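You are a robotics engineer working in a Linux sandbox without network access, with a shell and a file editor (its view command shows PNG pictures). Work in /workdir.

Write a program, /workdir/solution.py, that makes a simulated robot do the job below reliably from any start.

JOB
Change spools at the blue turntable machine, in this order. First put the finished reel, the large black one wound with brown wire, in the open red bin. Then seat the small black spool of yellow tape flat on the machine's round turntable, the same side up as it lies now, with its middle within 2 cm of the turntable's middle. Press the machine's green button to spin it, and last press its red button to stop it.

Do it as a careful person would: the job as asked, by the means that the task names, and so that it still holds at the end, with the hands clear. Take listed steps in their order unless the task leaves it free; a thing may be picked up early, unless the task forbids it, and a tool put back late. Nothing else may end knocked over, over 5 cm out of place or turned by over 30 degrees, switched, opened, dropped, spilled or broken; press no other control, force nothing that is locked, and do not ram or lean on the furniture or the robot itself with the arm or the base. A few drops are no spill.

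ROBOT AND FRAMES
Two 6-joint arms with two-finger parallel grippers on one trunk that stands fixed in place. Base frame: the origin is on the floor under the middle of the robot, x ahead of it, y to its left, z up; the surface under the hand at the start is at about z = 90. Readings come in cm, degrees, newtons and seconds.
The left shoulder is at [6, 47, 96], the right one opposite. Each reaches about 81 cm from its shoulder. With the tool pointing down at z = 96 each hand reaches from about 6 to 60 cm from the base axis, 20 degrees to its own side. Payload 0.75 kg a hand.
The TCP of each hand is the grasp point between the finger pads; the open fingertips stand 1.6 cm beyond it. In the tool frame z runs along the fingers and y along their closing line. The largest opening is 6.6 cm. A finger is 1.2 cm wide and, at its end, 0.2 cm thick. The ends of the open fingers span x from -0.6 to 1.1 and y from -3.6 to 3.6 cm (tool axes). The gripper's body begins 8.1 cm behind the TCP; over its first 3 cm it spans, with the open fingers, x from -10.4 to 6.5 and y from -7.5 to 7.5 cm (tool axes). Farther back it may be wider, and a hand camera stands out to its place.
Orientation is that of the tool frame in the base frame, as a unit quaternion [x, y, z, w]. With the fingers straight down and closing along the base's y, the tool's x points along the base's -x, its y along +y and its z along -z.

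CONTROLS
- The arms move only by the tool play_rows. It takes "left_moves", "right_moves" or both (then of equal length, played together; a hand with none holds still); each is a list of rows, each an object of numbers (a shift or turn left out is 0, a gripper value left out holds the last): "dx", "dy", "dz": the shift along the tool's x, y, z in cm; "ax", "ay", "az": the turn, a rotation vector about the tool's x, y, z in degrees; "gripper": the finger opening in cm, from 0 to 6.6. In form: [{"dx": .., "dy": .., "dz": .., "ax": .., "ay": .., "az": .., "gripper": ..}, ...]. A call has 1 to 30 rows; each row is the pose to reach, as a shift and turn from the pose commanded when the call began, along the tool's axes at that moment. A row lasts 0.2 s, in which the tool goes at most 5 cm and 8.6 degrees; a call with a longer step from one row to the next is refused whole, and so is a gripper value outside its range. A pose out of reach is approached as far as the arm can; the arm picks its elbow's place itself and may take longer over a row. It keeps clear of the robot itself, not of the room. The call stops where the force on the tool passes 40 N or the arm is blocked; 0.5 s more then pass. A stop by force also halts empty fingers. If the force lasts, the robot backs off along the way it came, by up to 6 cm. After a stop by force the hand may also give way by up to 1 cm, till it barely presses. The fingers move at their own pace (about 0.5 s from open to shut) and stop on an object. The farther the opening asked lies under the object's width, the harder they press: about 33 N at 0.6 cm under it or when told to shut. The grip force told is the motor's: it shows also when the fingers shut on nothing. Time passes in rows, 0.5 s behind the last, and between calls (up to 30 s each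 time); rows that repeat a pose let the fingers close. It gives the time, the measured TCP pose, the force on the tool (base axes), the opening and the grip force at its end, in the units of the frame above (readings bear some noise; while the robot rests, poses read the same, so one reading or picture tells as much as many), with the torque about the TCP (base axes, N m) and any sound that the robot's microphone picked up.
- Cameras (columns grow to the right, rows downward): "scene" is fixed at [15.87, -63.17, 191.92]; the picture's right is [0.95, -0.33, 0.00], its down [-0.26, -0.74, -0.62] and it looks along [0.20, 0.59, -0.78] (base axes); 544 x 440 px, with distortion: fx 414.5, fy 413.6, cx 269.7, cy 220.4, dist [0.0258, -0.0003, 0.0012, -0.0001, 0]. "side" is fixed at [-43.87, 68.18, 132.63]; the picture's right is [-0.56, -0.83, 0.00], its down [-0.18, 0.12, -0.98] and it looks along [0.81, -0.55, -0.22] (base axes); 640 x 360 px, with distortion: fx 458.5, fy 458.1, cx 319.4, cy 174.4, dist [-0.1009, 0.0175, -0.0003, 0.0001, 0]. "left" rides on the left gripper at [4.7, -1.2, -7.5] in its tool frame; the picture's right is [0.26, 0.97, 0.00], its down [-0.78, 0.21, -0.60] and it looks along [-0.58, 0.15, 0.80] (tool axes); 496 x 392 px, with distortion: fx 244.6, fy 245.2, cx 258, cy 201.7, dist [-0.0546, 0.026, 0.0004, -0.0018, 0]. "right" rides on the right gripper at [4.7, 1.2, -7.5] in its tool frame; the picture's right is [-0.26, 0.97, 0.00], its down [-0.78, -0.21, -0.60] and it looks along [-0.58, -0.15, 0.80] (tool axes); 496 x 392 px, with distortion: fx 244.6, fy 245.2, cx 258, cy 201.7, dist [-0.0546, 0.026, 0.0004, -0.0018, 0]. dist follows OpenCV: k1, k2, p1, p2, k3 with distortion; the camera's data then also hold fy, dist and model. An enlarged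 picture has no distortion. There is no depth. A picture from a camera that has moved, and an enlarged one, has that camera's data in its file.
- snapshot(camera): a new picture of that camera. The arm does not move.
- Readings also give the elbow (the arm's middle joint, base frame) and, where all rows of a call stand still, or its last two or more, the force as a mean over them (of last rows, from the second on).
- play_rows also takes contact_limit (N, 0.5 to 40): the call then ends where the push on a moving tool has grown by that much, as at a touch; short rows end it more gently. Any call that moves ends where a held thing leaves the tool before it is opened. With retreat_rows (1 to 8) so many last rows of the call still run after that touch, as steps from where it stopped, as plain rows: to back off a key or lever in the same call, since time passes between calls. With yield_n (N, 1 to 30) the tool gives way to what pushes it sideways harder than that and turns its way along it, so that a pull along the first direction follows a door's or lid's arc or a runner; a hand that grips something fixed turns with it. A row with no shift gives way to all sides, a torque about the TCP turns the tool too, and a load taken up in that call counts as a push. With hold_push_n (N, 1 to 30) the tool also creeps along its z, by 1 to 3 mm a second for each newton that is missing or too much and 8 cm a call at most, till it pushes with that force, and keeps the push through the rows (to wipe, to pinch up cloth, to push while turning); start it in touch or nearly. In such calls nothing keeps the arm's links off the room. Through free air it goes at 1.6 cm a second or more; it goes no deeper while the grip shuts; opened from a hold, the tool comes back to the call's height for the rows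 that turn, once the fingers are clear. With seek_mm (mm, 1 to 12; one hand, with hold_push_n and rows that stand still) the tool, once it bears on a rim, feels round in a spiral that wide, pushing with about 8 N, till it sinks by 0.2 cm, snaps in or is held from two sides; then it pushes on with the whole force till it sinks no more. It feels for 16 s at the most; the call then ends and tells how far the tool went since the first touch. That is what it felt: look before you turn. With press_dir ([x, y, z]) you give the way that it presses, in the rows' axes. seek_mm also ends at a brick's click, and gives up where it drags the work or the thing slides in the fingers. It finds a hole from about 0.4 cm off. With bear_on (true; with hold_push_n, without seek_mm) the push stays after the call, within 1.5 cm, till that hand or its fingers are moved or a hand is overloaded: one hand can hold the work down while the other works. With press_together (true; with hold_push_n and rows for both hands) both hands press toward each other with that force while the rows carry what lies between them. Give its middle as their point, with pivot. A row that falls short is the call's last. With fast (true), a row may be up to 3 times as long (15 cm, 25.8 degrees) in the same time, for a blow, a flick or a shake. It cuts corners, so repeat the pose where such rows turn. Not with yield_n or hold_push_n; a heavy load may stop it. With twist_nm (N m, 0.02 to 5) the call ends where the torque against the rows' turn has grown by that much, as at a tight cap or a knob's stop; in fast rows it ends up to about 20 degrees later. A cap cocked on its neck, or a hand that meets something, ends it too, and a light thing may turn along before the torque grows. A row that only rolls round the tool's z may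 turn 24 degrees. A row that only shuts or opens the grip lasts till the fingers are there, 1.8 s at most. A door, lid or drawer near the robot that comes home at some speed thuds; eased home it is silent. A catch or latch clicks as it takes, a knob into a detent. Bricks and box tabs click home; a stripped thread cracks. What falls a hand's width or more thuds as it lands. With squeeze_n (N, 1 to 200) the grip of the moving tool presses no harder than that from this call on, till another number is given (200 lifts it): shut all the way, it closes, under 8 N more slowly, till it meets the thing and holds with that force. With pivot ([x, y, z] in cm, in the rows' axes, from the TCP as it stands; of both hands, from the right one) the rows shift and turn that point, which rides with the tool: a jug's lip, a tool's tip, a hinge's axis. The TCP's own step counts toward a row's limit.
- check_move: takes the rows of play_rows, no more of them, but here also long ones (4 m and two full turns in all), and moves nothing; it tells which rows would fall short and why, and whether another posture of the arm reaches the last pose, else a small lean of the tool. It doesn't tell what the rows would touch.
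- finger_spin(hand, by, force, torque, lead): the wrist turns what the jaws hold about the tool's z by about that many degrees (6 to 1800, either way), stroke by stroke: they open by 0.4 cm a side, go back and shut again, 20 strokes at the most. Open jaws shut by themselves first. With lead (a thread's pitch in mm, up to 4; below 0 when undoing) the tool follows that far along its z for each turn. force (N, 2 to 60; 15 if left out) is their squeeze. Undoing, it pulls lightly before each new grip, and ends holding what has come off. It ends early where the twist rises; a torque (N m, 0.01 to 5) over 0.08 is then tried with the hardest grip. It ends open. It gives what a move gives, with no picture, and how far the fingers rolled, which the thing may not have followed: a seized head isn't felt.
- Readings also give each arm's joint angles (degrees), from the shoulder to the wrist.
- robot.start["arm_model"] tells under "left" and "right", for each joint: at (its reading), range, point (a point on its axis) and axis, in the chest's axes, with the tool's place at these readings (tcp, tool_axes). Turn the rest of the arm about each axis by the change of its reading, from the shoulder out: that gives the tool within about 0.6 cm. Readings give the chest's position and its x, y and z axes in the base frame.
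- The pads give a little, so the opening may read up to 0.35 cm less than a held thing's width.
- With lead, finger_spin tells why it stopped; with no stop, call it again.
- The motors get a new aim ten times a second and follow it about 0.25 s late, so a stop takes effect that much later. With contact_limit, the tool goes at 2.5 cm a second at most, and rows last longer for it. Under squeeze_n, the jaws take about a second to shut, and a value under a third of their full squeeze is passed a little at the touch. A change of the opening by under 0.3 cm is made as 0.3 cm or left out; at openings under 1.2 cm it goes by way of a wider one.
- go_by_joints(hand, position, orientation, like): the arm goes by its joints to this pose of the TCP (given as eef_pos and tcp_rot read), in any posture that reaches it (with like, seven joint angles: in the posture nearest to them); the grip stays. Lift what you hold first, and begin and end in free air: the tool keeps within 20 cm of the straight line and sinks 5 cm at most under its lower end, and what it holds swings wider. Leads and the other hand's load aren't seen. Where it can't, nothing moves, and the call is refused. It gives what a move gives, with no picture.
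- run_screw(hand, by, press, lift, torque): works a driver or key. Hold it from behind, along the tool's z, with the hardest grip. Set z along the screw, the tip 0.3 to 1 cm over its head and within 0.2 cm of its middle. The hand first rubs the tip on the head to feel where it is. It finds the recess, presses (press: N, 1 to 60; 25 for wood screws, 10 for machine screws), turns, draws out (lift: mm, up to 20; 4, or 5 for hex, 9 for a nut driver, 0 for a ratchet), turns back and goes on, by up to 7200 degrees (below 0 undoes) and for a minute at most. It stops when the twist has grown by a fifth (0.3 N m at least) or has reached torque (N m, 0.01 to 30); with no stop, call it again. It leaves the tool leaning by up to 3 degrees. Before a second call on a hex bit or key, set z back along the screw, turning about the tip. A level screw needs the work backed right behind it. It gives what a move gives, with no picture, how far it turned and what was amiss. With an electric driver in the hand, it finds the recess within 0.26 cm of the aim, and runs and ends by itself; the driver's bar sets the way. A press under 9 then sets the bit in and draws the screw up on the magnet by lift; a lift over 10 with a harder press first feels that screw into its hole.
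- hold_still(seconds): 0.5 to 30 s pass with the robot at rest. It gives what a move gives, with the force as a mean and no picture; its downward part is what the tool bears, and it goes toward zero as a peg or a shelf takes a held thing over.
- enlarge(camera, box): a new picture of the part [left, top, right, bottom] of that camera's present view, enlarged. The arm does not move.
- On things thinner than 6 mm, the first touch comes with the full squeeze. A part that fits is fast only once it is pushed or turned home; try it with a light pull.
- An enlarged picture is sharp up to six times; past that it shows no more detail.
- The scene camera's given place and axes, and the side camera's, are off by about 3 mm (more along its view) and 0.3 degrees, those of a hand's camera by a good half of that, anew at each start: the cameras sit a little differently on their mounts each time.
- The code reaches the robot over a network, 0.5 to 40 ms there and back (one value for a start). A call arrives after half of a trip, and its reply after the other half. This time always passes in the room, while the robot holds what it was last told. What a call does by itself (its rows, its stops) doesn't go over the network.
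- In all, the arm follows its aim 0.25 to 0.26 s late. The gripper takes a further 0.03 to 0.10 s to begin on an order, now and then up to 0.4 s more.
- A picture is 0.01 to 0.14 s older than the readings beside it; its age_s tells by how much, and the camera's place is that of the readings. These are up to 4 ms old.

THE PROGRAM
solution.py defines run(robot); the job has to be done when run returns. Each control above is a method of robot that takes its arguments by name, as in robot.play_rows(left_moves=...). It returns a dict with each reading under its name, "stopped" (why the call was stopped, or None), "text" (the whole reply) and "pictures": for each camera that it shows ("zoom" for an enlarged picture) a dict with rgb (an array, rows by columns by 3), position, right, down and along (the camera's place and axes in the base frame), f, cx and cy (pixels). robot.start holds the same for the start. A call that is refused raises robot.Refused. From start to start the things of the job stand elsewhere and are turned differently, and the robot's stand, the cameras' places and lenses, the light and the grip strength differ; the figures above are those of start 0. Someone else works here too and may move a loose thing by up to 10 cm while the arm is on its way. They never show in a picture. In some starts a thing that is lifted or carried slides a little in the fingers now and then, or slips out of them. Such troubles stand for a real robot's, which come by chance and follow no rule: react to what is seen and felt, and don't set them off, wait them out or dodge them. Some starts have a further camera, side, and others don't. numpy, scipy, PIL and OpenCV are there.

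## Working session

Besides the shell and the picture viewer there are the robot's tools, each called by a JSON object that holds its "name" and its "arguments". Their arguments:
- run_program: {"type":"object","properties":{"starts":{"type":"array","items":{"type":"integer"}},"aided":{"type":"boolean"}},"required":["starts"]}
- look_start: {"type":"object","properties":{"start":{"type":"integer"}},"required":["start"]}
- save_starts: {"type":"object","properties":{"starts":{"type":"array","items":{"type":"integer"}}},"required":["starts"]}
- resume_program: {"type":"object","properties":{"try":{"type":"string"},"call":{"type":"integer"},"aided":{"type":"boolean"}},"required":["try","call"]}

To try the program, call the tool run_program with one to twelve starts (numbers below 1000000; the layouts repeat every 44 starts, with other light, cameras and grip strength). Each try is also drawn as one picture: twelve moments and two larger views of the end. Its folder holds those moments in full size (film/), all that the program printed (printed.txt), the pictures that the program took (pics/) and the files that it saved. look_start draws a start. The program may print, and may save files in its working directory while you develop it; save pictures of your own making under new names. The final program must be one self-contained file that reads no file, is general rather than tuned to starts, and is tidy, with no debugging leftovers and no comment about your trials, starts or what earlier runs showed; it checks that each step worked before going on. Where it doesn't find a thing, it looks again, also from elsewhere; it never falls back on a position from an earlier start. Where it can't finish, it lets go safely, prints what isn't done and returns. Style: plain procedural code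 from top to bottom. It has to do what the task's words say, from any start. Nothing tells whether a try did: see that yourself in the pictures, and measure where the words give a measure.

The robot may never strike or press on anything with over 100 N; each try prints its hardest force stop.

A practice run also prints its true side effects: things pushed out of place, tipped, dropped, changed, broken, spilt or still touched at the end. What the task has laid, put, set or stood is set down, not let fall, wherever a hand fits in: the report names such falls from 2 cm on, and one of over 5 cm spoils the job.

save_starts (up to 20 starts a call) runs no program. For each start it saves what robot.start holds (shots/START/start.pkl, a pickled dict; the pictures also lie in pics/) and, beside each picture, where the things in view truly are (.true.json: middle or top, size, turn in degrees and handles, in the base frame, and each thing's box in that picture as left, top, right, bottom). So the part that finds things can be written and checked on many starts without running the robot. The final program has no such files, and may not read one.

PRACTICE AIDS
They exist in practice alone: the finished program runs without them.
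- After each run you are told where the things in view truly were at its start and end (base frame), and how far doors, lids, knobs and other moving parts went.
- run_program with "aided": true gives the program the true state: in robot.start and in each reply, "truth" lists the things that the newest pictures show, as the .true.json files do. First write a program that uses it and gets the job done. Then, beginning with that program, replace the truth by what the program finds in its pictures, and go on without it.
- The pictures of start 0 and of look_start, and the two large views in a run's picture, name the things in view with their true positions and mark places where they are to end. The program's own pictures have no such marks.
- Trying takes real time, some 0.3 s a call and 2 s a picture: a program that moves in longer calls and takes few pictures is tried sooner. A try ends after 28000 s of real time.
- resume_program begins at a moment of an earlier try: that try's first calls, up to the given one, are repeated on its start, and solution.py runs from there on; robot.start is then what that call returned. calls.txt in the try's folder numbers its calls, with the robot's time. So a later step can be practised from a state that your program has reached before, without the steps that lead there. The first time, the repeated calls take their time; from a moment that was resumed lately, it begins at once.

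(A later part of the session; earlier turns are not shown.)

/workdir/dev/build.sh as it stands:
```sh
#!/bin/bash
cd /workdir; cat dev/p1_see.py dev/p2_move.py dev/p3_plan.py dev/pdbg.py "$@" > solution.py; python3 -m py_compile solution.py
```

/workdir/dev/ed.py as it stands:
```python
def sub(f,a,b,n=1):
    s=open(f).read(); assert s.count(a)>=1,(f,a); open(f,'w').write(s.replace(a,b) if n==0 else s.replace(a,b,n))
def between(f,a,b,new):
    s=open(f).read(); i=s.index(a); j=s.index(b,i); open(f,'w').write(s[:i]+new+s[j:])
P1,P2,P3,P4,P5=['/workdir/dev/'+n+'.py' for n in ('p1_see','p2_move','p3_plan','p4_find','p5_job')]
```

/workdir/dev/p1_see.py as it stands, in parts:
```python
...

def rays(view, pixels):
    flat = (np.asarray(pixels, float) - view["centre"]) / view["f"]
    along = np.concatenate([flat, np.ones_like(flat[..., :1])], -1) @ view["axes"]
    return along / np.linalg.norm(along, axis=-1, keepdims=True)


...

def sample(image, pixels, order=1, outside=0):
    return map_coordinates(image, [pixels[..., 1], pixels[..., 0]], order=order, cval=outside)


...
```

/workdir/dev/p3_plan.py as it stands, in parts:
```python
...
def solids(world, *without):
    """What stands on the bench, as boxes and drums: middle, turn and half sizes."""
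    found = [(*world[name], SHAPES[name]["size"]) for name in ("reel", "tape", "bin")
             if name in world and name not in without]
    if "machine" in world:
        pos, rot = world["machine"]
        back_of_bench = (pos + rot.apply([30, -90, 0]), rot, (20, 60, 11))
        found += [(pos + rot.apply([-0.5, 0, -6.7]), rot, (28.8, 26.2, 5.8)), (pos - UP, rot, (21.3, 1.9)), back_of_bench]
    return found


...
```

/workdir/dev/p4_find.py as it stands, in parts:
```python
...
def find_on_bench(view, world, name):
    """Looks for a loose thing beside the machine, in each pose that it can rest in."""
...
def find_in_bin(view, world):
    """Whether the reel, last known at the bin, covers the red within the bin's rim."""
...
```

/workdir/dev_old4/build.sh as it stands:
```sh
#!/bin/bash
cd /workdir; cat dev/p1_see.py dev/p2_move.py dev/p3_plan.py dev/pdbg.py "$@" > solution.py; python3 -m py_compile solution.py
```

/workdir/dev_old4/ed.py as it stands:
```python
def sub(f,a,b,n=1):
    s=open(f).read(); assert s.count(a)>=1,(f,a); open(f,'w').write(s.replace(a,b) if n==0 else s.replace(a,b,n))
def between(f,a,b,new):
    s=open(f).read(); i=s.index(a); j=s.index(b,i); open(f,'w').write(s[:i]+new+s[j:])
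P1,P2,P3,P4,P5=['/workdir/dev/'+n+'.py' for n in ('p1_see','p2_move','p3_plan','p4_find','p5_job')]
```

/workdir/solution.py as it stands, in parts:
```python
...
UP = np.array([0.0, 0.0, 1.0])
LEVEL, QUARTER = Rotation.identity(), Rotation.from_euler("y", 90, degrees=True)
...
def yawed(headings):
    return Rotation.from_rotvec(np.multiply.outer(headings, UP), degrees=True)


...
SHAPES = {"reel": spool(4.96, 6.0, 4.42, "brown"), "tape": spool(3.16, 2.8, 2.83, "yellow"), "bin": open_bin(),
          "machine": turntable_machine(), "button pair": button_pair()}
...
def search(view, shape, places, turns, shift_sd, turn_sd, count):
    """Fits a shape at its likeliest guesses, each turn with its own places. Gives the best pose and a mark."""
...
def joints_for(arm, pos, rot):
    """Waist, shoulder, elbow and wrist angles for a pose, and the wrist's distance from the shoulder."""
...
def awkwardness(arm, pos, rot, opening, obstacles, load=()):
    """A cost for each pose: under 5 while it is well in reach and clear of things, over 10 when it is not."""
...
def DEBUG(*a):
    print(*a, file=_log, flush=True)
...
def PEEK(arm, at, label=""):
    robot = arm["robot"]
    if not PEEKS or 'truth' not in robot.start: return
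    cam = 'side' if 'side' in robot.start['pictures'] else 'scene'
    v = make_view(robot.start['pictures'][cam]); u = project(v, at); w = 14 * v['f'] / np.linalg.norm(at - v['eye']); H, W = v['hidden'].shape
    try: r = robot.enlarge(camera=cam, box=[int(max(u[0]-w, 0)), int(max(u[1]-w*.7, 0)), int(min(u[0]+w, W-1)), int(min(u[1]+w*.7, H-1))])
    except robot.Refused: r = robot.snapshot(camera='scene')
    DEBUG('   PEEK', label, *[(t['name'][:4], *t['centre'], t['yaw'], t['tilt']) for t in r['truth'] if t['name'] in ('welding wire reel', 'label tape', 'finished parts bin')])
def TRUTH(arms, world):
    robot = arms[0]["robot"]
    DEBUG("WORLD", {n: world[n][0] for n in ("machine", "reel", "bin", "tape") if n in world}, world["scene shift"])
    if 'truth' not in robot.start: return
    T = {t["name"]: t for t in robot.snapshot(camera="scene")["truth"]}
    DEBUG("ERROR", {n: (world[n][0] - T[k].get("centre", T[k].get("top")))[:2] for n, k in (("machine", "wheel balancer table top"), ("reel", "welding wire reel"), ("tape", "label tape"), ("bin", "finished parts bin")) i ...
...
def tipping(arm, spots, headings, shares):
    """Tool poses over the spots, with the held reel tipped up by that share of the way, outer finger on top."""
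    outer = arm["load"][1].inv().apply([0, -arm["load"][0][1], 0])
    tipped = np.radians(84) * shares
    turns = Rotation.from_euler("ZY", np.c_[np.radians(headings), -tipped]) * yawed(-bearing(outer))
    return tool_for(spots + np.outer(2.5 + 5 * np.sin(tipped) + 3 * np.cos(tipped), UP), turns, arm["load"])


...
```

```bash
cd /workdir && cat > /tmp/e.py <<'EOF'
import sys; sys.path.insert(0,'/workdir/dev')
from ed import *
between(P4,'''        poses = [(size[1], LEVEL)] + [(size[0]''','''    DEBUG("  bench"''','''        standing = yawed(np.arange(0.0, 180, 20)) * QUARTER if name == "reel" else []
        poses = [(size[1], LEVEL)] + [(size[0], turn) for turn in standing]
    heights, turns = zip(*poses)
    spreads = [1.2, 1.2, 0.1], [0, 0, 10]
    pos, rot, mark = search(view, SHAPES[name], [floor + height * UP for height in heights], turns, *spreads, 16)
    if name == "bin" and name in world:
        as_before = search(view, SHAPES[name], [world[name][0][None]], [world[name][1]], *spreads, 1)
        pos, rot, mark = as_before if as_before[2] > mark - 0.1 else (pos, rot, mark)
''')
between(P5,'''            pos, rot = tipping(arm, spots[k] + np.outer(draw''','''    if best[0] > 45''','''            pos, rot = tipping(arm, spots[k] + np.outer(draw * (1 - shares), inward),
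                               headings[k] + swing * (1 - shares), shares)
            joints = joints_for(arm, pos, rot)[0]
            effort = np.abs(np.diff(joints, axis=0)).max() / 7 + np.abs(joints[0] - arm["joints"]).max() / 80
            effort += draw / 10 + awkwardness(arm, pos, rot, 4, obstacles, points).max()
            plans.append((cost[k] + regrip + effort, pos, rot))
    best = min(plans, key=lambda plan: plan[0])
    DEBUG("tipping", round(best[0], 1), best[1][-1])
''')
EOF
python3 /tmp/e.py
cat > dev/strip.py <<'EOF'
import re
src=''.join(open(f'/workdir/dev/{n}.py').read() for n in ('p1_see','p2_move','p3_plan','p4_find','p5_job'))
out=[l for l in src.split('\n') if not re.match(r'\s*(DEBUG|PEEK|TRUTH)\(',l) and not l.rstrip().endswith('# DEBUG')]
open('/workdir/solution.py','w').write('\n'.join(out).rstrip('\n')+'\n')
EOF
python3 dev/strip.py; python3 -m py_compile solution.py; awk 'length>120{print FILENAME":"NR": "length": "$0}' solution.py; python3 -m pyflakes solution.py 2>&1 | head; python3 - <<'EOF'
import re,ast
s=open('/workdir/solution.py').read(); t=ast.parse(s)
names=[]
for n in t.body:
    if isinstance(n,ast.FunctionDef): names.append(n.name)
    elif isinstance(n,ast.Assign):
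        for x in ast.walk(n.targets[0]):
            if isinstance(x,ast.Name): names.append(x.id)
    elif isinstance(n,(ast.Import,ast.ImportFrom)): names+= [a.asname or a.name for a in n.names]
for n in names:
    c=len(re.findall(r'\b'+n+r'\b',s))
    if c<=2: print(n,c)
for f in t.body:
    if isinstance(f,ast.FunctionDef):
        st={x.id for x in ast.walk(f) if isinstance(x,ast.Name) and isinstance(x.ctx,ast.Store)}|{a.arg for a in f.args.args}
        ld={x.id for x in ast.walk(f) if isinstance(x,ast.Name) and isinstance(x.ctx,ast.Load)}
        if st-ld-{'_'}: print(f.name,st-ld-{'_'})
EOF
wc -l solution.py
```

```text
solution.py:529: 122:     links = [a + (b - a) * share for a, b in ((wrist, elbow), (elbow, arm["shoulder"])) for share in np.arange(0, 1, 0.2)]
solution.py:541: 122:         found += [(pos + rot.apply([-0.5, 0, -6.7]), rot, (28.8, 26.2, 5.8)), (pos - UP, rot, (21.3, 1.9)), back_of_bench]
solution.py:765: 122:             if find_on_bench(view, world, name) or (name == "reel" and "bin" not in missing and find_in_bin(view, world)):
python3.13: No module named pyflakes
interp1d 2
map_coordinates 2
PLAIN 2
open_bin 2
turntable_machine 2
button_pair 2
TO_LAMP 2
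TO_BUTTONS 2
rays 2
on_plane 1
find_edges 2
likeness 2
FIRST_LAG 2
SAG 2
SMALLEST_TURN 2
make_arm 2
FINGER_BALLS 2
HAND_BALLS 2
carried 2
find_machine 2
find_on_bench 2
find_on_machine 2
find_in_bin 2
survey 2
learn_scene_shift 2
wall_grips 2
plan_tipping 2
stand_reel_up 2
plan_binning 2
put_reel_in_bin 2
tape_grips 2
seat_tape 2
lit_lamps 2
press 2
spin_and_stop 2
1181 solution.py
```

```bash
cd /workdir && cat > /tmp/e.py <<'EOF'
import sys; sys.path.insert(0,'/workdir/dev')
from ed import *
between(P1,'def rays(view','def sample(','')
sub(P3,'''    links = [a + (b - a) * share for a, b in ((wrist, elbow), (elbow, arm["shoulder"])) for share in np.arange(0, 1, 0.2)]
''','''    links = [a + (b - a) * share for a, b in ((wrist, elbow), (elbow, arm["shoulder"]))
             for share in np.arange(0, 1, 0.2)]
''')
between(P3,'''        back_of_bench = (pos''','''    return found''','''        housing = pos + rot.apply([-0.5, 0, -6.7]), rot, (28.8, 26.2, 5.8)
        turntable = pos - UP, rot, (21.3, 1.9)
        back_of_bench = pos + rot.apply([30, -90, 0]), rot, (20, 60, 11)
        found += [housing, turntable, back_of_bench]
''')
sub(P4,'''            if find_on_bench(view, world, name) or (name == "reel" and "bin" not in missing and find_in_bin(view, world)):
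''','''            may_be_in_bin = name == "reel" and "bin" not in missing
            if find_on_bench(view, world, name) or (may_be_in_bin and find_in_bin(view, world)):
''')
EOF
python3 /tmp/e.py; dev/build.sh dev/p4_find.py dev/p5_job.py && timeout 500 python3 dev/mock.py 10 11 21 && cat /tmp/log.txt | grep -v "move\|travel" | head -40
```

```text
Done.
10 calls 73 secs 5.4
Done.
11 calls 71 secs 5.4
Done.
21 calls 74 secs 5.3
===== 10
mount left [0.17 0.03 0.19] 0.99
mount right [-0.11  0.09 -0.2 ] 0.95
wall grip right 0.0 0.012505229570040076 [0.27 2.9  3.2 ]
  grip 0 3.95 0.0 [ 32.74 -17.16  96.2 ]
tipping 3.5 [ 30.29 -14.99 101.  ]
binning 0.0 0.0 0.0 0.0 2.7 [  0.73   3.79  92.73 223.9    0.17   0.91   1.78   3.72]
  grip 0 5.9 0.0 [ 32.61 -15.53  99.4 ]
bin change 0.0 1950.9489
  grip 6.6 6.6 0.0 [ 39.85 -31.15  99.7 ]
shift left [ 60.   35.  103.1] cost 4.2 direct 4.2 tilt 30
  grip 0 6.1 0.1 [27.95 -2.66 92.66]
offset [0. 0. 0.]
  grip 6.6 6.6 0.1 [ 59.85  35.03 104.36]
  press -0.2 [-0.2 -0.   0. ] [1.7, -0.1, 1.4] False 0.0
  press 0.1 [ 0.1 -0.   0. ] [1.7, -0.1, 1.4] False 0.0
  press 0.4 [0.4 0.  0. ] [1.7, -0.1, 1.4] False 0.0
  press 0.7 [0.7 0.  0. ] [1.7, -0.1, 1.4] False 0.0
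  press 1.0 [1. 0. 0.] [1.7, -0.1, 1.4] False 0.0
  press 1.3 [1.3 0.  0. ] [1.7, -0.1, 1.4] False 0.0
  press 1.6 [ 1.6 -0.   0. ] [1.7, -0.1, 1.4] False 0.0
  press 1.9 [ 1.9 -0.   0. ] [1.7, -0.1, 1.4] False 0.0
  press 2.2 [ 2.2 -0.   0. ] [1.7, -0.1, 1.4] False 0.0
  press 2.5 [ 2.5 -0.   0. ] [1.7, -0.1, 1.4] False 0.0
  time 0.0
  press 2.2 [2.2 0.  0. ] [1.7, -0.1, 1.4] False 0.0
  press 2.5 [2.5 0.  0. ] [1.7, -0.1, 1.4] False 0.0
  time 0.0
===== 11
mount left [ 0.02 -0.35 -0.05] 0.99
mount right [-0.03  0.   -0.13] 0.99
wall grip right 20.0 1.8148669455651527 [ 1.29 -2.9   3.26]
  grip 0 3.95 0.0 [ 48.42 -11.78  96.5 ]
tipping 4.5 [ 51.1  -45.18 101.04]
binning 180.0 0.0 0.0 0.0 2.7 [  1.11   0.79   1.57   3.34  12.03  58.6  257.31 514.46]
  grip 0 5.9 0.0 [ 50.2  -42.5   99.34]
bin change 0.0 199.7062
  grip 6.6 6.6 0.0 [ 32.88 -32.08  99.7 ]
shift left [ 60.   45.  103.1] cost 4.0 direct 4.0 tilt 30
  grip 0 6.1 0.0 [44.38  6.4  92.66]
```

{"name": "run_program", "arguments": {"starts": [10,11,12,17,20,21,23,24,27,28,30,31], "aided": true}}

```text
start 10: the program ran to its end; ended at 173 s after 147 calls; force stops 0; side effects: none; picture: runs/023_start10/film.png
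truly, at the start (base frame, cm): welding wire reel middle [30.5, -15.3, 93.0], turned -160.0 degrees; finished parts bin middle [39.5, -31.2, 93.7], turned -82.0 degrees; label tape middle [28.0, -2.8, 91.4], turned 161.0 degrees; wheel balancer table top top [60.0, 35.0, 101.7], turned -90.0 degrees; wheel balancer start button middle [31.2, 21.4, 95.0], slid to -0.0 (shut 0.0, open 0.4); wheel balancer stop button middle [31.2, 16.6, 95.0], slid to -0.0 (shut 0.0, open 0.4); wheel balancer table middle [60.0, 35.0, 101.1], turned to 0.0 degrees (shut 0.0, open 360.0); aero bench drawer middle [43.3, -30.0, 77.3], slid to 0.0 (shut 0.0, open 35.1)
truly, at the end (base frame, cm): welding wire reel middle [38.6, -31.6, 95.3], turned -170.0 degrees; finished parts bin middle [39.5, -31.2, 93.7], turned -82.0 degrees; label tape middle [59.4, 34.9, 103.1], turned 157.0 degrees; wheel balancer table top top [60.0, 35.0, 101.7], turned -153.0 degrees; wheel balancer start button middle [31.2, 21.4, 95.0], slid to -0.0 (shut 0.0, open 0.4); wheel balancer stop button middle [31.2, 16.6, 95.0], slid to -0.0 (shut 0.0, open 0.4)
truly, parts that move: wheel balancer start button slides from 0 (shut) to 4 (open) mm: -0 at the start, -0 to 4 on the way, -0 at the end; wheel balancer stop button slides from 0 (shut) to 4 (open) mm: -0 at the start, -0 to 3.7 on the way, -0 at the end; wheel balancer table turns from 0 (shut) to 360 (open) degrees: 0 at the start, 0 to 1377.3 on the way, 1377.3 at the end; aero bench drawer slides from 0 (shut) to 351 (open) mm: 0 at the start, 0 to 0 on the way, 0 at the end
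Done.

start 11: the program ran to its end; ended at 166 s after 139 calls; force stops 0; side effects: none; picture: runs/023_start11/film.png
truly, at the start (base frame, cm): welding wire reel middle [50.4, -13.9, 93.0], turned 100.0 degrees; finished parts bin middle [32.6, -32.3, 93.7], turned 128.0 degrees; label tape middle [44.5, 6.3, 91.4], turned -105.0 degrees; wheel balancer table top top [60.0, 45.0, 101.7], turned -90.0 degrees; wheel balancer start button middle [31.2, 31.4, 95.0], slid to -0.0 (shut 0.0, open 0.4); wheel balancer stop button middle [31.2, 26.6, 95.0], slid to -0.0 (shut 0.0, open 0.4); wheel balancer table middle [60.0, 45.0, 101.1], turned to 0.0 degrees (shut 0.0, open 360.0)
truly, at the end (base frame, cm): welding wire reel middle [31.1, -33.3, 95.3], turned 37.0 degrees; finished parts bin middle [32.6, -32.3, 93.7], turned 128.0 degrees; label tape middle [60.8, 44.9, 103.1], turned -144.0 degrees; wheel balancer table top top [60.0, 45.0, 101.7], turned -168.0 degrees; wheel balancer start button middle [31.2, 31.4, 95.0], slid to -0.0 (shut 0.0, open 0.4); wheel balancer stop button middle [31.2, 26.6, 95.0], slid to -0.0 (shut 0.0, open 0.4); wing model middle [37.0, -95.2, 92.0], turned -90.0 degrees
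truly, parts that move: wheel balancer start button slides from 0 (shut) to 4 (open) mm: -0 at the start, -0 to 3.5 on the way, -0 at the end; wheel balancer stop button slides from 0 (shut) to 4 (open) mm: -0 at the start, -0 to 4 on the way, -0 at the end; wheel balancer table turns from 0 (shut) to 360 (open) degrees: 0 at the start, 0 to 1362.1 on the way, 1362.1 at the end; aero bench drawer slides from 0 (shut) to 351 (open) mm: 0 at the start, 0 to 0 on the way, 0 at the end
Done.

start 12: the program ran to its end; ended at 204 s after 154 calls; force stops 0; side effects: none; picture: runs/023_start12/film.png
truly, at the start (base frame, cm): welding wire reel middle [34.9, -13.9, 93.0], turned 40.0 degrees; finished parts bin middle [38.2, -42.7, 93.7], turned -171.0 degrees; label tape middle [31.9, -1.0, 91.4], turned 140.0 degrees; wheel balancer table top top [60.0, 35.0, 101.7], turned -90.0 degrees; wheel balancer start button middle [31.2, 21.4, 95.0], slid to -0.0 (shut 0.0, open 0.4); wheel balancer stop button middle [31.2, 16.6, 95.0], slid to -0.0 (shut 0.0, open 0.4); wheel balancer table middle [60.0, 35.0, 101.1], turned to 0.0 degrees (shut 0.0, open 360.0); aero bench drawer middle [43.3, -30.0, 77.3], slid to 0.0 (shut 0.0, open 35.1)
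truly, at the end (base frame, cm): welding wire reel middle [38.2, -43.7, 95.4], turned 100.0 degrees; finished parts bin middle [38.2, -42.7, 93.7], turned -171.0 degrees; label tape middle [59.6, 35.4, 103.1], turned 60.0 degrees; wheel balancer table top top [60.0, 35.0, 101.7], turned -173.0 degrees; wheel balancer start button middle [31.2, 21.4, 95.0], slid to -0.0 (shut 0.0, open 0.4); wheel balancer stop button middle [31.2, 16.6, 95.0], slid to -0.0 (shut 0.0, open 0.4)
truly, parts that move: wheel balancer start button slides from 0 (shut) to 4 (open) mm: -0 at the start, -0 to 4 on the way, -0 at the end; wheel balancer stop button slides from 0 (shut) to 4 (open) mm: -0 at the start, -0 to 4 on the way, -0 at the end; wheel balancer table turns from 0 (shut) to 360 (open) degrees: 0 at the start, -1.6 to 1356.8 on the way, 1356.8 at the end; aero bench drawer slides from 0 (shut) to 351 (open) mm: 0 at the start, 0 to 0 on the way, 0 at the end
Done.

start 17: the program ran to its end; ended at 224 s after 171 calls; force stops 0; side effects: none; picture: runs/023_start17/film.png
truly, at the start (base frame, cm): welding wire reel middle [35.1, -13.0, 93.0], turned -15.0 degrees; finished parts bin middle [54.9, -39.2, 93.7], turned -130.0 degrees; label tape middle [48.6, -6.1, 91.4], turned 109.0 degrees; wheel balancer table top top [65.0, 30.0, 101.7], turned -90.0 degrees; wheel balancer start button middle [36.2, 16.4, 95.0], slid to -0.0 (shut 0.0, open 0.4); wheel balancer stop button middle [36.2, 11.6, 95.0], slid to -0.0 (shut 0.0, open 0.4)
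truly, at the end (base frame, cm): welding wire reel middle [56.2, -40.8, 95.3], turned -38.0 degrees; finished parts bin middle [54.9, -39.2, 93.7], turned -130.0 degrees; label tape middle [65.2, 30.4, 103.1], turned 82.0 degrees; wheel balancer table top top [65.0, 30.0, 101.7], turned -161.0 degrees; wheel balancer start button middle [36.2, 16.4, 95.0], slid to -0.0 (shut 0.0, open 0.4); wheel balancer stop button middle [36.2, 11.6, 95.0], slid to -0.0 (shut 0.0, open 0.4)
truly, parts that move: wheel balancer start button slides from 0 (shut) to 4 (open) mm: -0 at the start, -0 to 2.9 on the way, -0 at the end; wheel balancer stop button slides from 0 (shut) to 4 (open) mm: -0 at the start, -0 to 4 on the way, -0 at the end; aero bench drawer slides from 0 (shut) to 351 (open) mm: 0 at the start, 0 to 0 on the way, 0 at the end; wheel balancer table turns from 0 (shut) to 360 (open) degrees: 0 at the start, 0 to 1368.6 on the way, 1368.6 at the end
Done.

start 20: the program ran to its end; ended at 166 s after 133 calls; force stops 0; side effects: none; picture: runs/023_start20/film.png
truly, at the start (base frame, cm): welding wire reel middle [38.4, -8.0, 93.0], turned 146.0 degrees; finished parts bin middle [43.1, -38.4, 93.7], turned -86.0 degrees; label tape middle [36.2, 7.2, 91.4], turned 66.0 degrees; wheel balancer table top top [60.0, 40.0, 101.7], turned -90.0 degrees; wheel balancer start button middle [31.2, 26.4, 95.0], slid to -0.0 (shut 0.0, open 0.4); wheel balancer stop button middle [31.2, 21.6, 95.0], slid to -0.0 (shut 0.0, open 0.4); wheel balancer table middle [60.0, 40.0, 101.1], turned to 0.0 degrees (shut 0.0, open 360.0)
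truly, at the end (base frame, cm): welding wire reel middle [43.2, -38.2, 95.3], turned -175.0 degrees; finished parts bin middle [43.1, -38.4, 93.7], turned -86.0 degrees; label tape middle [60.0, 39.4, 103.1], turned -81.0 degrees; wheel balancer table top top [60.0, 40.0, 101.7], turned 167.0 degrees; wheel balancer start button middle [31.2, 26.4, 95.0], slid to -0.0 (shut 0.0, open 0.4); wheel balancer stop button middle [31.2, 21.6, 95.0], slid to -0.0 (shut 0.0, open 0.4)
truly, parts that move: wheel balancer start button slides from 0 (shut) to 4 (open) mm: -0 at the start, -0 to 4 on the way, -0 at the end; wheel balancer stop button slides from 0 (shut) to 4 (open) mm: -0 at the start, -0 to 3.9 on the way, -0 at the end; wheel balancer table turns from 0 (shut) to 360 (open) degrees: 0 at the start, 0 to 1337.3 on the way, 1337.3 at the end; aero bench drawer slides from 0 (shut) to 351 (open) mm: 0 at the start, 0 to 0 on the way, 0 at the end
Done.

start 21: the program ran to its end; ended at 218 s after 169 calls; force stops 0; side effects: none; picture: runs/023_start21/film.png
truly, at the start (base frame, cm): welding wire reel middle [50.6, -26.2, 93.0], turned -33.0 degrees; finished parts bin middle [42.1, -50.7, 93.7], turned -91.0 degrees; label tape middle [32.4, 2.9, 91.4], turned -118.0 degrees; wheel balancer table top top [60.0, 35.0, 101.7], turned -90.0 degrees; wheel balancer start button middle [31.2, 21.4, 95.0], slid to -0.0 (shut 0.0, open 0.4); wheel balancer stop button middle [31.2, 16.6, 95.0], slid to -0.0 (shut 0.0, open 0.4); wheel balancer table middle [60.0, 35.0, 101.1], turned to 0.0 degrees (shut 0.0, open 360.0); aero bench drawer middle [43.3, -30.0, 77.3], slid to 0.0 (shut 0.0, open 35.1)
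truly, at the end (base frame, cm): welding wire reel middle [41.9, -50.4, 95.3], turned -2.0 degrees; finished parts bin middle [42.1, -50.7, 93.7], turned -91.0 degrees; label tape middle [59.2, 35.8, 103.1], turned -151.0 degrees; wheel balancer table top top [60.0, 35.0, 101.7], turned -168.0 degrees; wheel balancer start button middle [31.2, 21.4, 95.0], slid to -0.0 (shut 0.0, open 0.4); wheel balancer stop button middle [31.2, 16.6, 95.0], slid to -0.0 (shut 0.0, open 0.4)
truly, parts that move: wheel balancer start button slides from 0 (shut) to 4 (open) mm: -0 at the start, -0 to 3.8 on the way, -0 at the end; wheel balancer stop button slides from 0 (shut) to 4 (open) mm: -0 at the start, -0 to 3.1 on the way, -0 at the end; wheel balancer table turns from 0 (shut) to 360 (open) degrees: 0 at the start, -0.8 to 1362.4 on the way, 1362.4 at the end; aero bench drawer slides from 0 (shut) to 351 (open) mm: 0 at the start, 0 to 0 on the way, 0 at the end
Done.

start 23: the program ran to its end; ended at 171 s after 142 calls; force stops 0; side effects: none; picture: runs/023_start23/film.png
truly, at the start (base frame, cm): welding wire reel middle [52.1, -8.2, 93.0], turned -106.0 degrees; finished parts bin middle [39.6, -25.9, 93.7], turned -98.0 degrees; label tape middle [40.3, 5.2, 91.4], turned -146.0 degrees; wheel balancer table top top [60.0, 40.0, 101.7], turned -90.0 degrees; wheel balancer start button middle [31.2, 26.4, 95.0], slid to -0.0 (shut 0.0, open 0.4); wheel balancer stop button middle [31.2, 21.6, 95.0], slid to -0.0 (shut 0.0, open 0.4); wheel balancer table middle [60.0, 40.0, 101.1], turned to 0.0 degrees (shut 0.0, open 360.0)
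truly, at the end (base frame, cm): welding wire reel middle [38.2, -26.1, 95.3], turned 171.0 degrees; finished parts bin middle [39.6, -25.9, 93.7], turned -98.0 degrees; label tape middle [59.0, 40.4, 103.1], turned 55.0 degrees; wheel balancer table top top [60.0, 40.0, 101.7], turned 150.0 degrees; wheel balancer start button middle [31.2, 26.4, 95.0], slid to -0.0 (shut 0.0, open 0.4); wheel balancer stop button middle [31.2, 21.6, 95.0], slid to -0.0 (shut 0.0, open 0.4)
truly, parts that move: wheel balancer start button slides from 0 (shut) to 4 (open) mm: -0 at the start, -0 to 2.4 on the way, -0 at the end; wheel balancer stop button slides from 0 (shut) to 4 (open) mm: -0 at the start, -0 to 3.7 on the way, -0 at the end; wheel balancer table turns from 0 (shut) to 360 (open) degrees: 0 at the start, -1.1 to 1319.7 on the way, 1319.7 at the end; aero bench drawer slides from 0 (shut) to 351 (open) mm: 0 at the start, 0 to 0 on the way, 0 at the end
Done.

start 24: the program ran to its end; ended at 214 s after 175 calls; force stops 0; side effects: none; picture: runs/023_start24/film.png
truly, at the start (base frame, cm): welding wire reel middle [34.2, -15.9, 93.0], turned 21.0 degrees; finished parts bin middle [43.9, -43.4, 93.7], turned -130.0 degrees; label tape middle [40.5, -1.1, 91.4], turned 16.0 degrees; wheel balancer table top top [60.0, 35.0, 101.7], turned -90.0 degrees; wheel balancer start button middle [31.2, 21.4, 95.0], slid to -0.0 (shut 0.0, open 0.4); wheel balancer stop button middle [31.2, 16.6, 95.0], slid to -0.0 (shut 0.0, open 0.4); wheel balancer table middle [60.0, 35.0, 101.1], turned to 0.0 degrees (shut 0.0, open 360.0); aero bench drawer middle [43.3, -30.0, 77.3], slid to 0.0 (shut 0.0, open 35.1)
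truly, at the end (base frame, cm): welding wire reel middle [44.1, -43.2, 95.3], turned -38.0 degrees; finished parts bin middle [43.9, -43.4, 93.7], turned -129.0 degrees; label tape middle [61.0, 34.3, 103.1], turned 8.0 degrees; wheel balancer table top top [60.0, 35.0, 101.7], turned -160.0 degrees; wheel balancer start button middle [31.2, 21.4, 95.0], slid to -0.0 (shut 0.0, open 0.4); wheel balancer stop button middle [31.2, 16.6, 95.0], slid to -0.0 (shut 0.0, open 0.4)
truly, parts that move: wheel balancer start button slides from 0 (shut) to 4 (open) mm: -0 at the start, -0 to 4 on the way, -0 at the end; wheel balancer stop button slides from 0 (shut) to 4 (open) mm: -0 at the start, -0 to 3.2 on the way, -0 at the end; wheel balancer table turns from 0 (shut) to 360 (open) degrees: 0 at the start, 0 to 1370 on the way, 1370 at the end; aero bench drawer slides from 0 (shut) to 351 (open) mm: 0 at the start, 0 to 0 on the way, 0 at the end
Done.

start 27: the program ran to its end; ended at 318 s after 244 calls; force stops 0; side effects: none; picture: runs/023_start27/film.png
truly, at the start (base frame, cm): welding wire reel middle [41.2, -9.4, 93.0], turned 10.0 degrees; finished parts bin middle [33.0, -34.8, 93.7], turned -170.0 degrees; label tape middle [28.4, 2.2, 91.4], turned -97.0 degrees; wheel balancer table top top [60.0, 35.0, 101.7], turned -90.0 degrees; wheel balancer start button middle [31.2, 21.4, 95.0], slid to -0.0 (shut 0.0, open 0.4); wheel balancer stop button middle [31.2, 16.6, 95.0], slid to -0.0 (shut 0.0, open 0.4); wheel balancer table middle [60.0, 35.0, 101.1], turned to 0.0 degrees (shut 0.0, open 360.0); aero bench drawer middle [43.3, -30.0, 77.3], slid to 0.0 (shut 0.0, open 35.1)
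truly, at the end (base frame, cm): welding wire reel middle [33.3, -34.8, 95.3], turned 101.0 degrees; finished parts bin middle [33.0, -34.8, 93.7], turned -170.0 degrees; label tape middle [60.2, 35.2, 103.1], turned -178.0 degrees; wheel balancer table top top [60.0, 35.0, 101.7], turned -169.0 degrees; wheel balancer start button middle [31.2, 21.4, 95.0], slid to -0.0 (shut 0.0, open 0.4); wheel balancer stop button middle [31.2, 16.6, 95.0], slid to -0.0 (shut 0.0, open 0.4)
truly, parts that move: wheel balancer start button slides from 0 (shut) to 4 (open) mm: -0 at the start, -0 to 2.8 on the way, -0 at the end; wheel balancer stop button slides from 0 (shut) to 4 (open) mm: -0 at the start, -0 to 2.9 on the way, -0 at the end; wheel balancer table turns from 0 (shut) to 360 (open) degrees: 0 at the start, -2 to 1361.1 on the way, 1361.1 at the end; aero bench drawer slides from 0 (shut) to 351 (open) mm: 0 at the start, 0 to 0 on the way, 0 at the end
Setback: the button pair is not where it was
Setback: the button pair is not where it was
Setback: the button pair is not where it was
Setback: the button pair is not where it was
Setback: the button pair is not where it was
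Setback: the button pair is not where it was
Done.

start 28: the program ran to its end; ended at 235 s after 187 calls; force stops 0; side effects: none; picture: runs/023_start28/film.png
truly, at the start (base frame, cm): welding wire reel middle [36.0, -26.8, 93.0], turned 27.0 degrees; finished parts bin middle [41.3, -53.0, 93.7], turned 40.0 degrees; label tape middle [39.4, -7.8, 91.4], turned -119.0 degrees; wheel balancer table top top [60.0, 25.0, 101.7], turned -90.0 degrees; wheel balancer start button middle [31.2, 11.4, 95.0], slid to -0.0 (shut 0.0, open 0.4); wheel balancer stop button middle [31.2, 6.6, 95.0], slid to -0.0 (shut 0.0, open 0.4); wheel balancer table middle [60.0, 25.0, 101.1], turned to 0.0 degrees (shut 0.0, open 360.0)
truly, at the end (base frame, cm): welding wire reel middle [40.9, -53.1, 95.3], turned -49.0 degrees; finished parts bin middle [41.3, -53.0, 93.7], turned 41.0 degrees; label tape middle [60.3, 25.8, 103.1], turned 168.0 degrees; wheel balancer table top top [60.0, 25.0, 101.7], turned 151.0 degrees; wheel balancer start button middle [31.2, 11.4, 95.0], slid to -0.0 (shut 0.0, open 0.4); wheel balancer stop button middle [31.2, 6.6, 95.0], slid to -0.0 (shut 0.0, open 0.4)
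truly, parts that move: wheel balancer start button slides from 0 (shut) to 4 (open) mm: -0 at the start, -0 to 4 on the way, -0 at the end; wheel balancer stop button slides from 0 (shut) to 4 (open) mm: -0 at the start, -0 to 3.8 on the way, -0 at the end; wheel balancer table turns from 0 (shut) to 360 (open) degrees: 0 at the start, -1.6 to 1320.7 on the way, 1320.7 at the end; aero bench drawer slides from 0 (shut) to 351 (open) mm: 0 at the start, 0 to 0 on the way, 0 at the end
Done.

start 30: the program ran to its end; ended at 177 s after 145 calls; force stops 0; side effects: none; picture: runs/023_start30/film.png
truly, at the start (base frame, cm): welding wire reel middle [34.3, -4.7, 93.0], turned -108.0 degrees; finished parts bin middle [36.4, -37.7, 93.7], turned 49.0 degrees; label tape middle [45.2, -4.2, 91.4], turned 91.0 degrees; wheel balancer table top top [60.0, 35.0, 101.7], turned -90.0 degrees; wheel balancer start button middle [31.2, 21.4, 95.0], slid to -0.0 (shut 0.0, open 0.4); wheel balancer stop button middle [31.2, 16.6, 95.0], slid to -0.0 (shut 0.0, open 0.4); wheel balancer table middle [60.0, 35.0, 101.1], turned to 0.0 degrees (shut 0.0, open 360.0); aero bench drawer middle [43.3, -30.0, 77.3], slid to 0.0 (shut 0.0, open 35.1)
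truly, at the end (base frame, cm): welding wire reel middle [36.2, -37.6, 95.4], turned 137.0 degrees; finished parts bin middle [36.4, -37.7, 93.7], turned 49.0 degrees; label tape middle [60.0, 34.9, 103.1], turned 112.0 degrees; wheel balancer table top top [60.0, 35.0, 101.7], turned -98.0 degrees; wheel balancer start button middle [31.2, 21.4, 95.0], slid to -0.0 (shut 0.0, open 0.4); wheel balancer stop button middle [31.2, 16.6, 95.0], slid to -0.0 (shut 0.0, open 0.4)
truly, parts that move: wheel balancer start button slides from 0 (shut) to 4 (open) mm: -0 at the start, -0 to 3.3 on the way, -0 at the end; wheel balancer stop button slides from 0 (shut) to 4 (open) mm: -0 at the start, -0 to 3.3 on the way, -0 at the end; wheel balancer table turns from 0 (shut) to 360 (open) degrees: 0 at the start, -0.3 to 1432.4 on the way, 1432.4 at the end; aero bench drawer slides from 0 (shut) to 351 (open) mm: 0 at the start, 0 to 0 on the way, 0 at the end
Done.

start 31: the program ran to its end; ended at 223 s after 170 calls; force stops 0; side effects: none; picture: runs/023_start31/film.png
truly, at the start (base frame, cm): welding wire reel middle [39.4, -11.9, 93.0], turned -103.0 degrees; finished parts bin middle [42.4, -32.4, 93.7], turned 75.0 degrees; label tape middle [46.6, 3.4, 91.4], turned 179.0 degrees; wheel balancer table top top [60.0, 35.0, 101.7], turned -90.0 degrees; wheel balancer start button middle [31.2, 21.4, 95.0], slid to -0.0 (shut 0.0, open 0.4); wheel balancer stop button middle [31.2, 16.6, 95.0], slid to -0.0 (shut 0.0, open 0.4); wheel balancer table middle [60.0, 35.0, 101.1], turned to 0.0 degrees (shut 0.0, open 360.0); aero bench drawer middle [43.3, -30.0, 77.3], slid to 0.0 (shut 0.0, open 35.1)
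truly, at the end (base frame, cm): welding wire reel middle [41.6, -31.8, 95.3], turned -15.0 degrees; finished parts bin middle [42.4, -32.4, 93.7], turned 75.0 degrees; label tape middle [60.1, 35.7, 103.1], turned -105.0 degrees; wheel balancer table top top [60.0, 35.0, 101.7], turned -78.0 degrees; wheel balancer start button middle [31.2, 21.4, 95.0], slid to -0.0 (shut 0.0, open 0.4); wheel balancer stop button middle [31.2, 16.6, 95.0], slid to -0.0 (shut 0.0, open 0.4)
truly, parts that move: wheel balancer start button slides from 0 (shut) to 4 (open) mm: -0 at the start, -0 to 4 on the way, -0 at the end; wheel balancer stop button slides from 0 (shut) to 4 (open) mm: -0 at the start, -0 to 4 on the way, -0 at the end; wheel balancer table turns from 0 (shut) to 360 (open) degrees: 0 at the start, 0 to 1452.3 on the way, 1452.3 at the end; aero bench drawer slides from 0 (shut) to 351 (open) mm: 0 at the start, 0 to 0 on the way, 0 at the end
Done.
```

```bash
cd /workdir; grep -n "button\|first\|TROUBLE\|lamps" runs/023_start27/log.txt | tail -40; ls runs/023_start27/pics/*left.png | tail -14 | xargs -n1 basename | tr '\n' ' '; echo; for d in runs/023_start* runs/020_start*; do echo -n "$d: "; grep "seen button" $d/log.txt | awk '{printf "%s ", $NF}'; echo; done
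```

```text
86:    first 0.01 other 1.00 [28.51  1.81 91.16] [28.09  5.4  89.97]
126:    first 0.16 other 1.00 [ 60.23  37.52 104.68] [ 60.1   37.24 101.98]
165:    first 0.36 other 0.08 [30.54 16.21 94.19] [31.49 14.86 98.31]
166:TROUBLE the button pair is not where it was
178:    first 0.37 other 0.05 [30.7  16.09 94.13] [31.62 14.91 98.26]
179:TROUBLE the button pair is not where it was
191:    first 0.35 other 0.06 [30.65 16.26 94.22] [31.92 14.96 98.3 ]
192:TROUBLE the button pair is not where it was
204:    first 0.35 other 0.04 [30.49 16.15 94.23] [31.46 14.9  98.07]
205:TROUBLE the button pair is not where it was
217:    first 0.36 other 0.06 [30.51 16.04 94.12] [31.75 14.85 98.24]
218:TROUBLE the button pair is not where it was
230:    first 0.46 other 0.08 [32.41 16.64 93.73] [31.99 14.93 98.46]
231:TROUBLE the button pair is not where it was
243:    first 0.37 other 0.97 [30.53 16.07 94.17] [30.49 20.87 94.12]
244:  seen button pair [30.49 20.87 94.13] -180 lean [ 0.   -0.01 -0.  ] 0.97
246:  seen button pair [32.16 21.56 93.8 ] -180 lean [ 0.   -0.01  0.  ] 1.0
248:  seen button pair [32.71 20.97 94.05] -180 lean [ 0.   -0.02  0.  ] 0.94
250:  seen button pair [32.42 20.75 94.07] -180 lean [ 0.   -0.02  0.  ] 0.96
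254:  lamps {'green': (249, 119), 'red': (47, 39)}
261:  lamps {'green': (47, 41), 'red': (44, 39)}
156_left.png 159_left.png 185_left.png 196_left.png 207_left.png 218_left.png 229_left.png 240_left.png 251_left.png 253_left.png 255_left.png 257_left.png 263_left.png 270_left.png 
runs/023_start10: 0.98 0.97 0.99 0.97 
runs/023_start11: 1.0 1.0 1.0 
runs/023_start12: 0.99 0.94 
runs/023_start17: 0.97 0.96 
runs/023_start20: 0.99 1.0 
runs/023_start21: 0.95 0.93 
runs/023_start23: 0.97 0.98 0.97 
runs/023_start24: 0.97 0.99 1.0 
runs/023_start27: 0.97 1.0 0.94 0.96 
runs/023_start28: 1.0 0.98 
runs/023_start30: 0.87 0.98 0.91 
runs/023_start31: 0.98 0.99 
runs/020_start13: 0.96 0.99 
runs/020_start14: 1.0 0.97 
runs/020_start15: 0.99 0.99 
runs/020_start16: 1.0 1.0 
runs/020_start18: 1.0 0.97 0.97 
runs/020_start19: 0.98 0.92 
runs/020_start25: 0.95 0.98 
runs/020_start29: 0.99 0.99 
runs/020_start7: 0.94 0.94 0.94 
runs/020_start9: 0.98 0.97 
```

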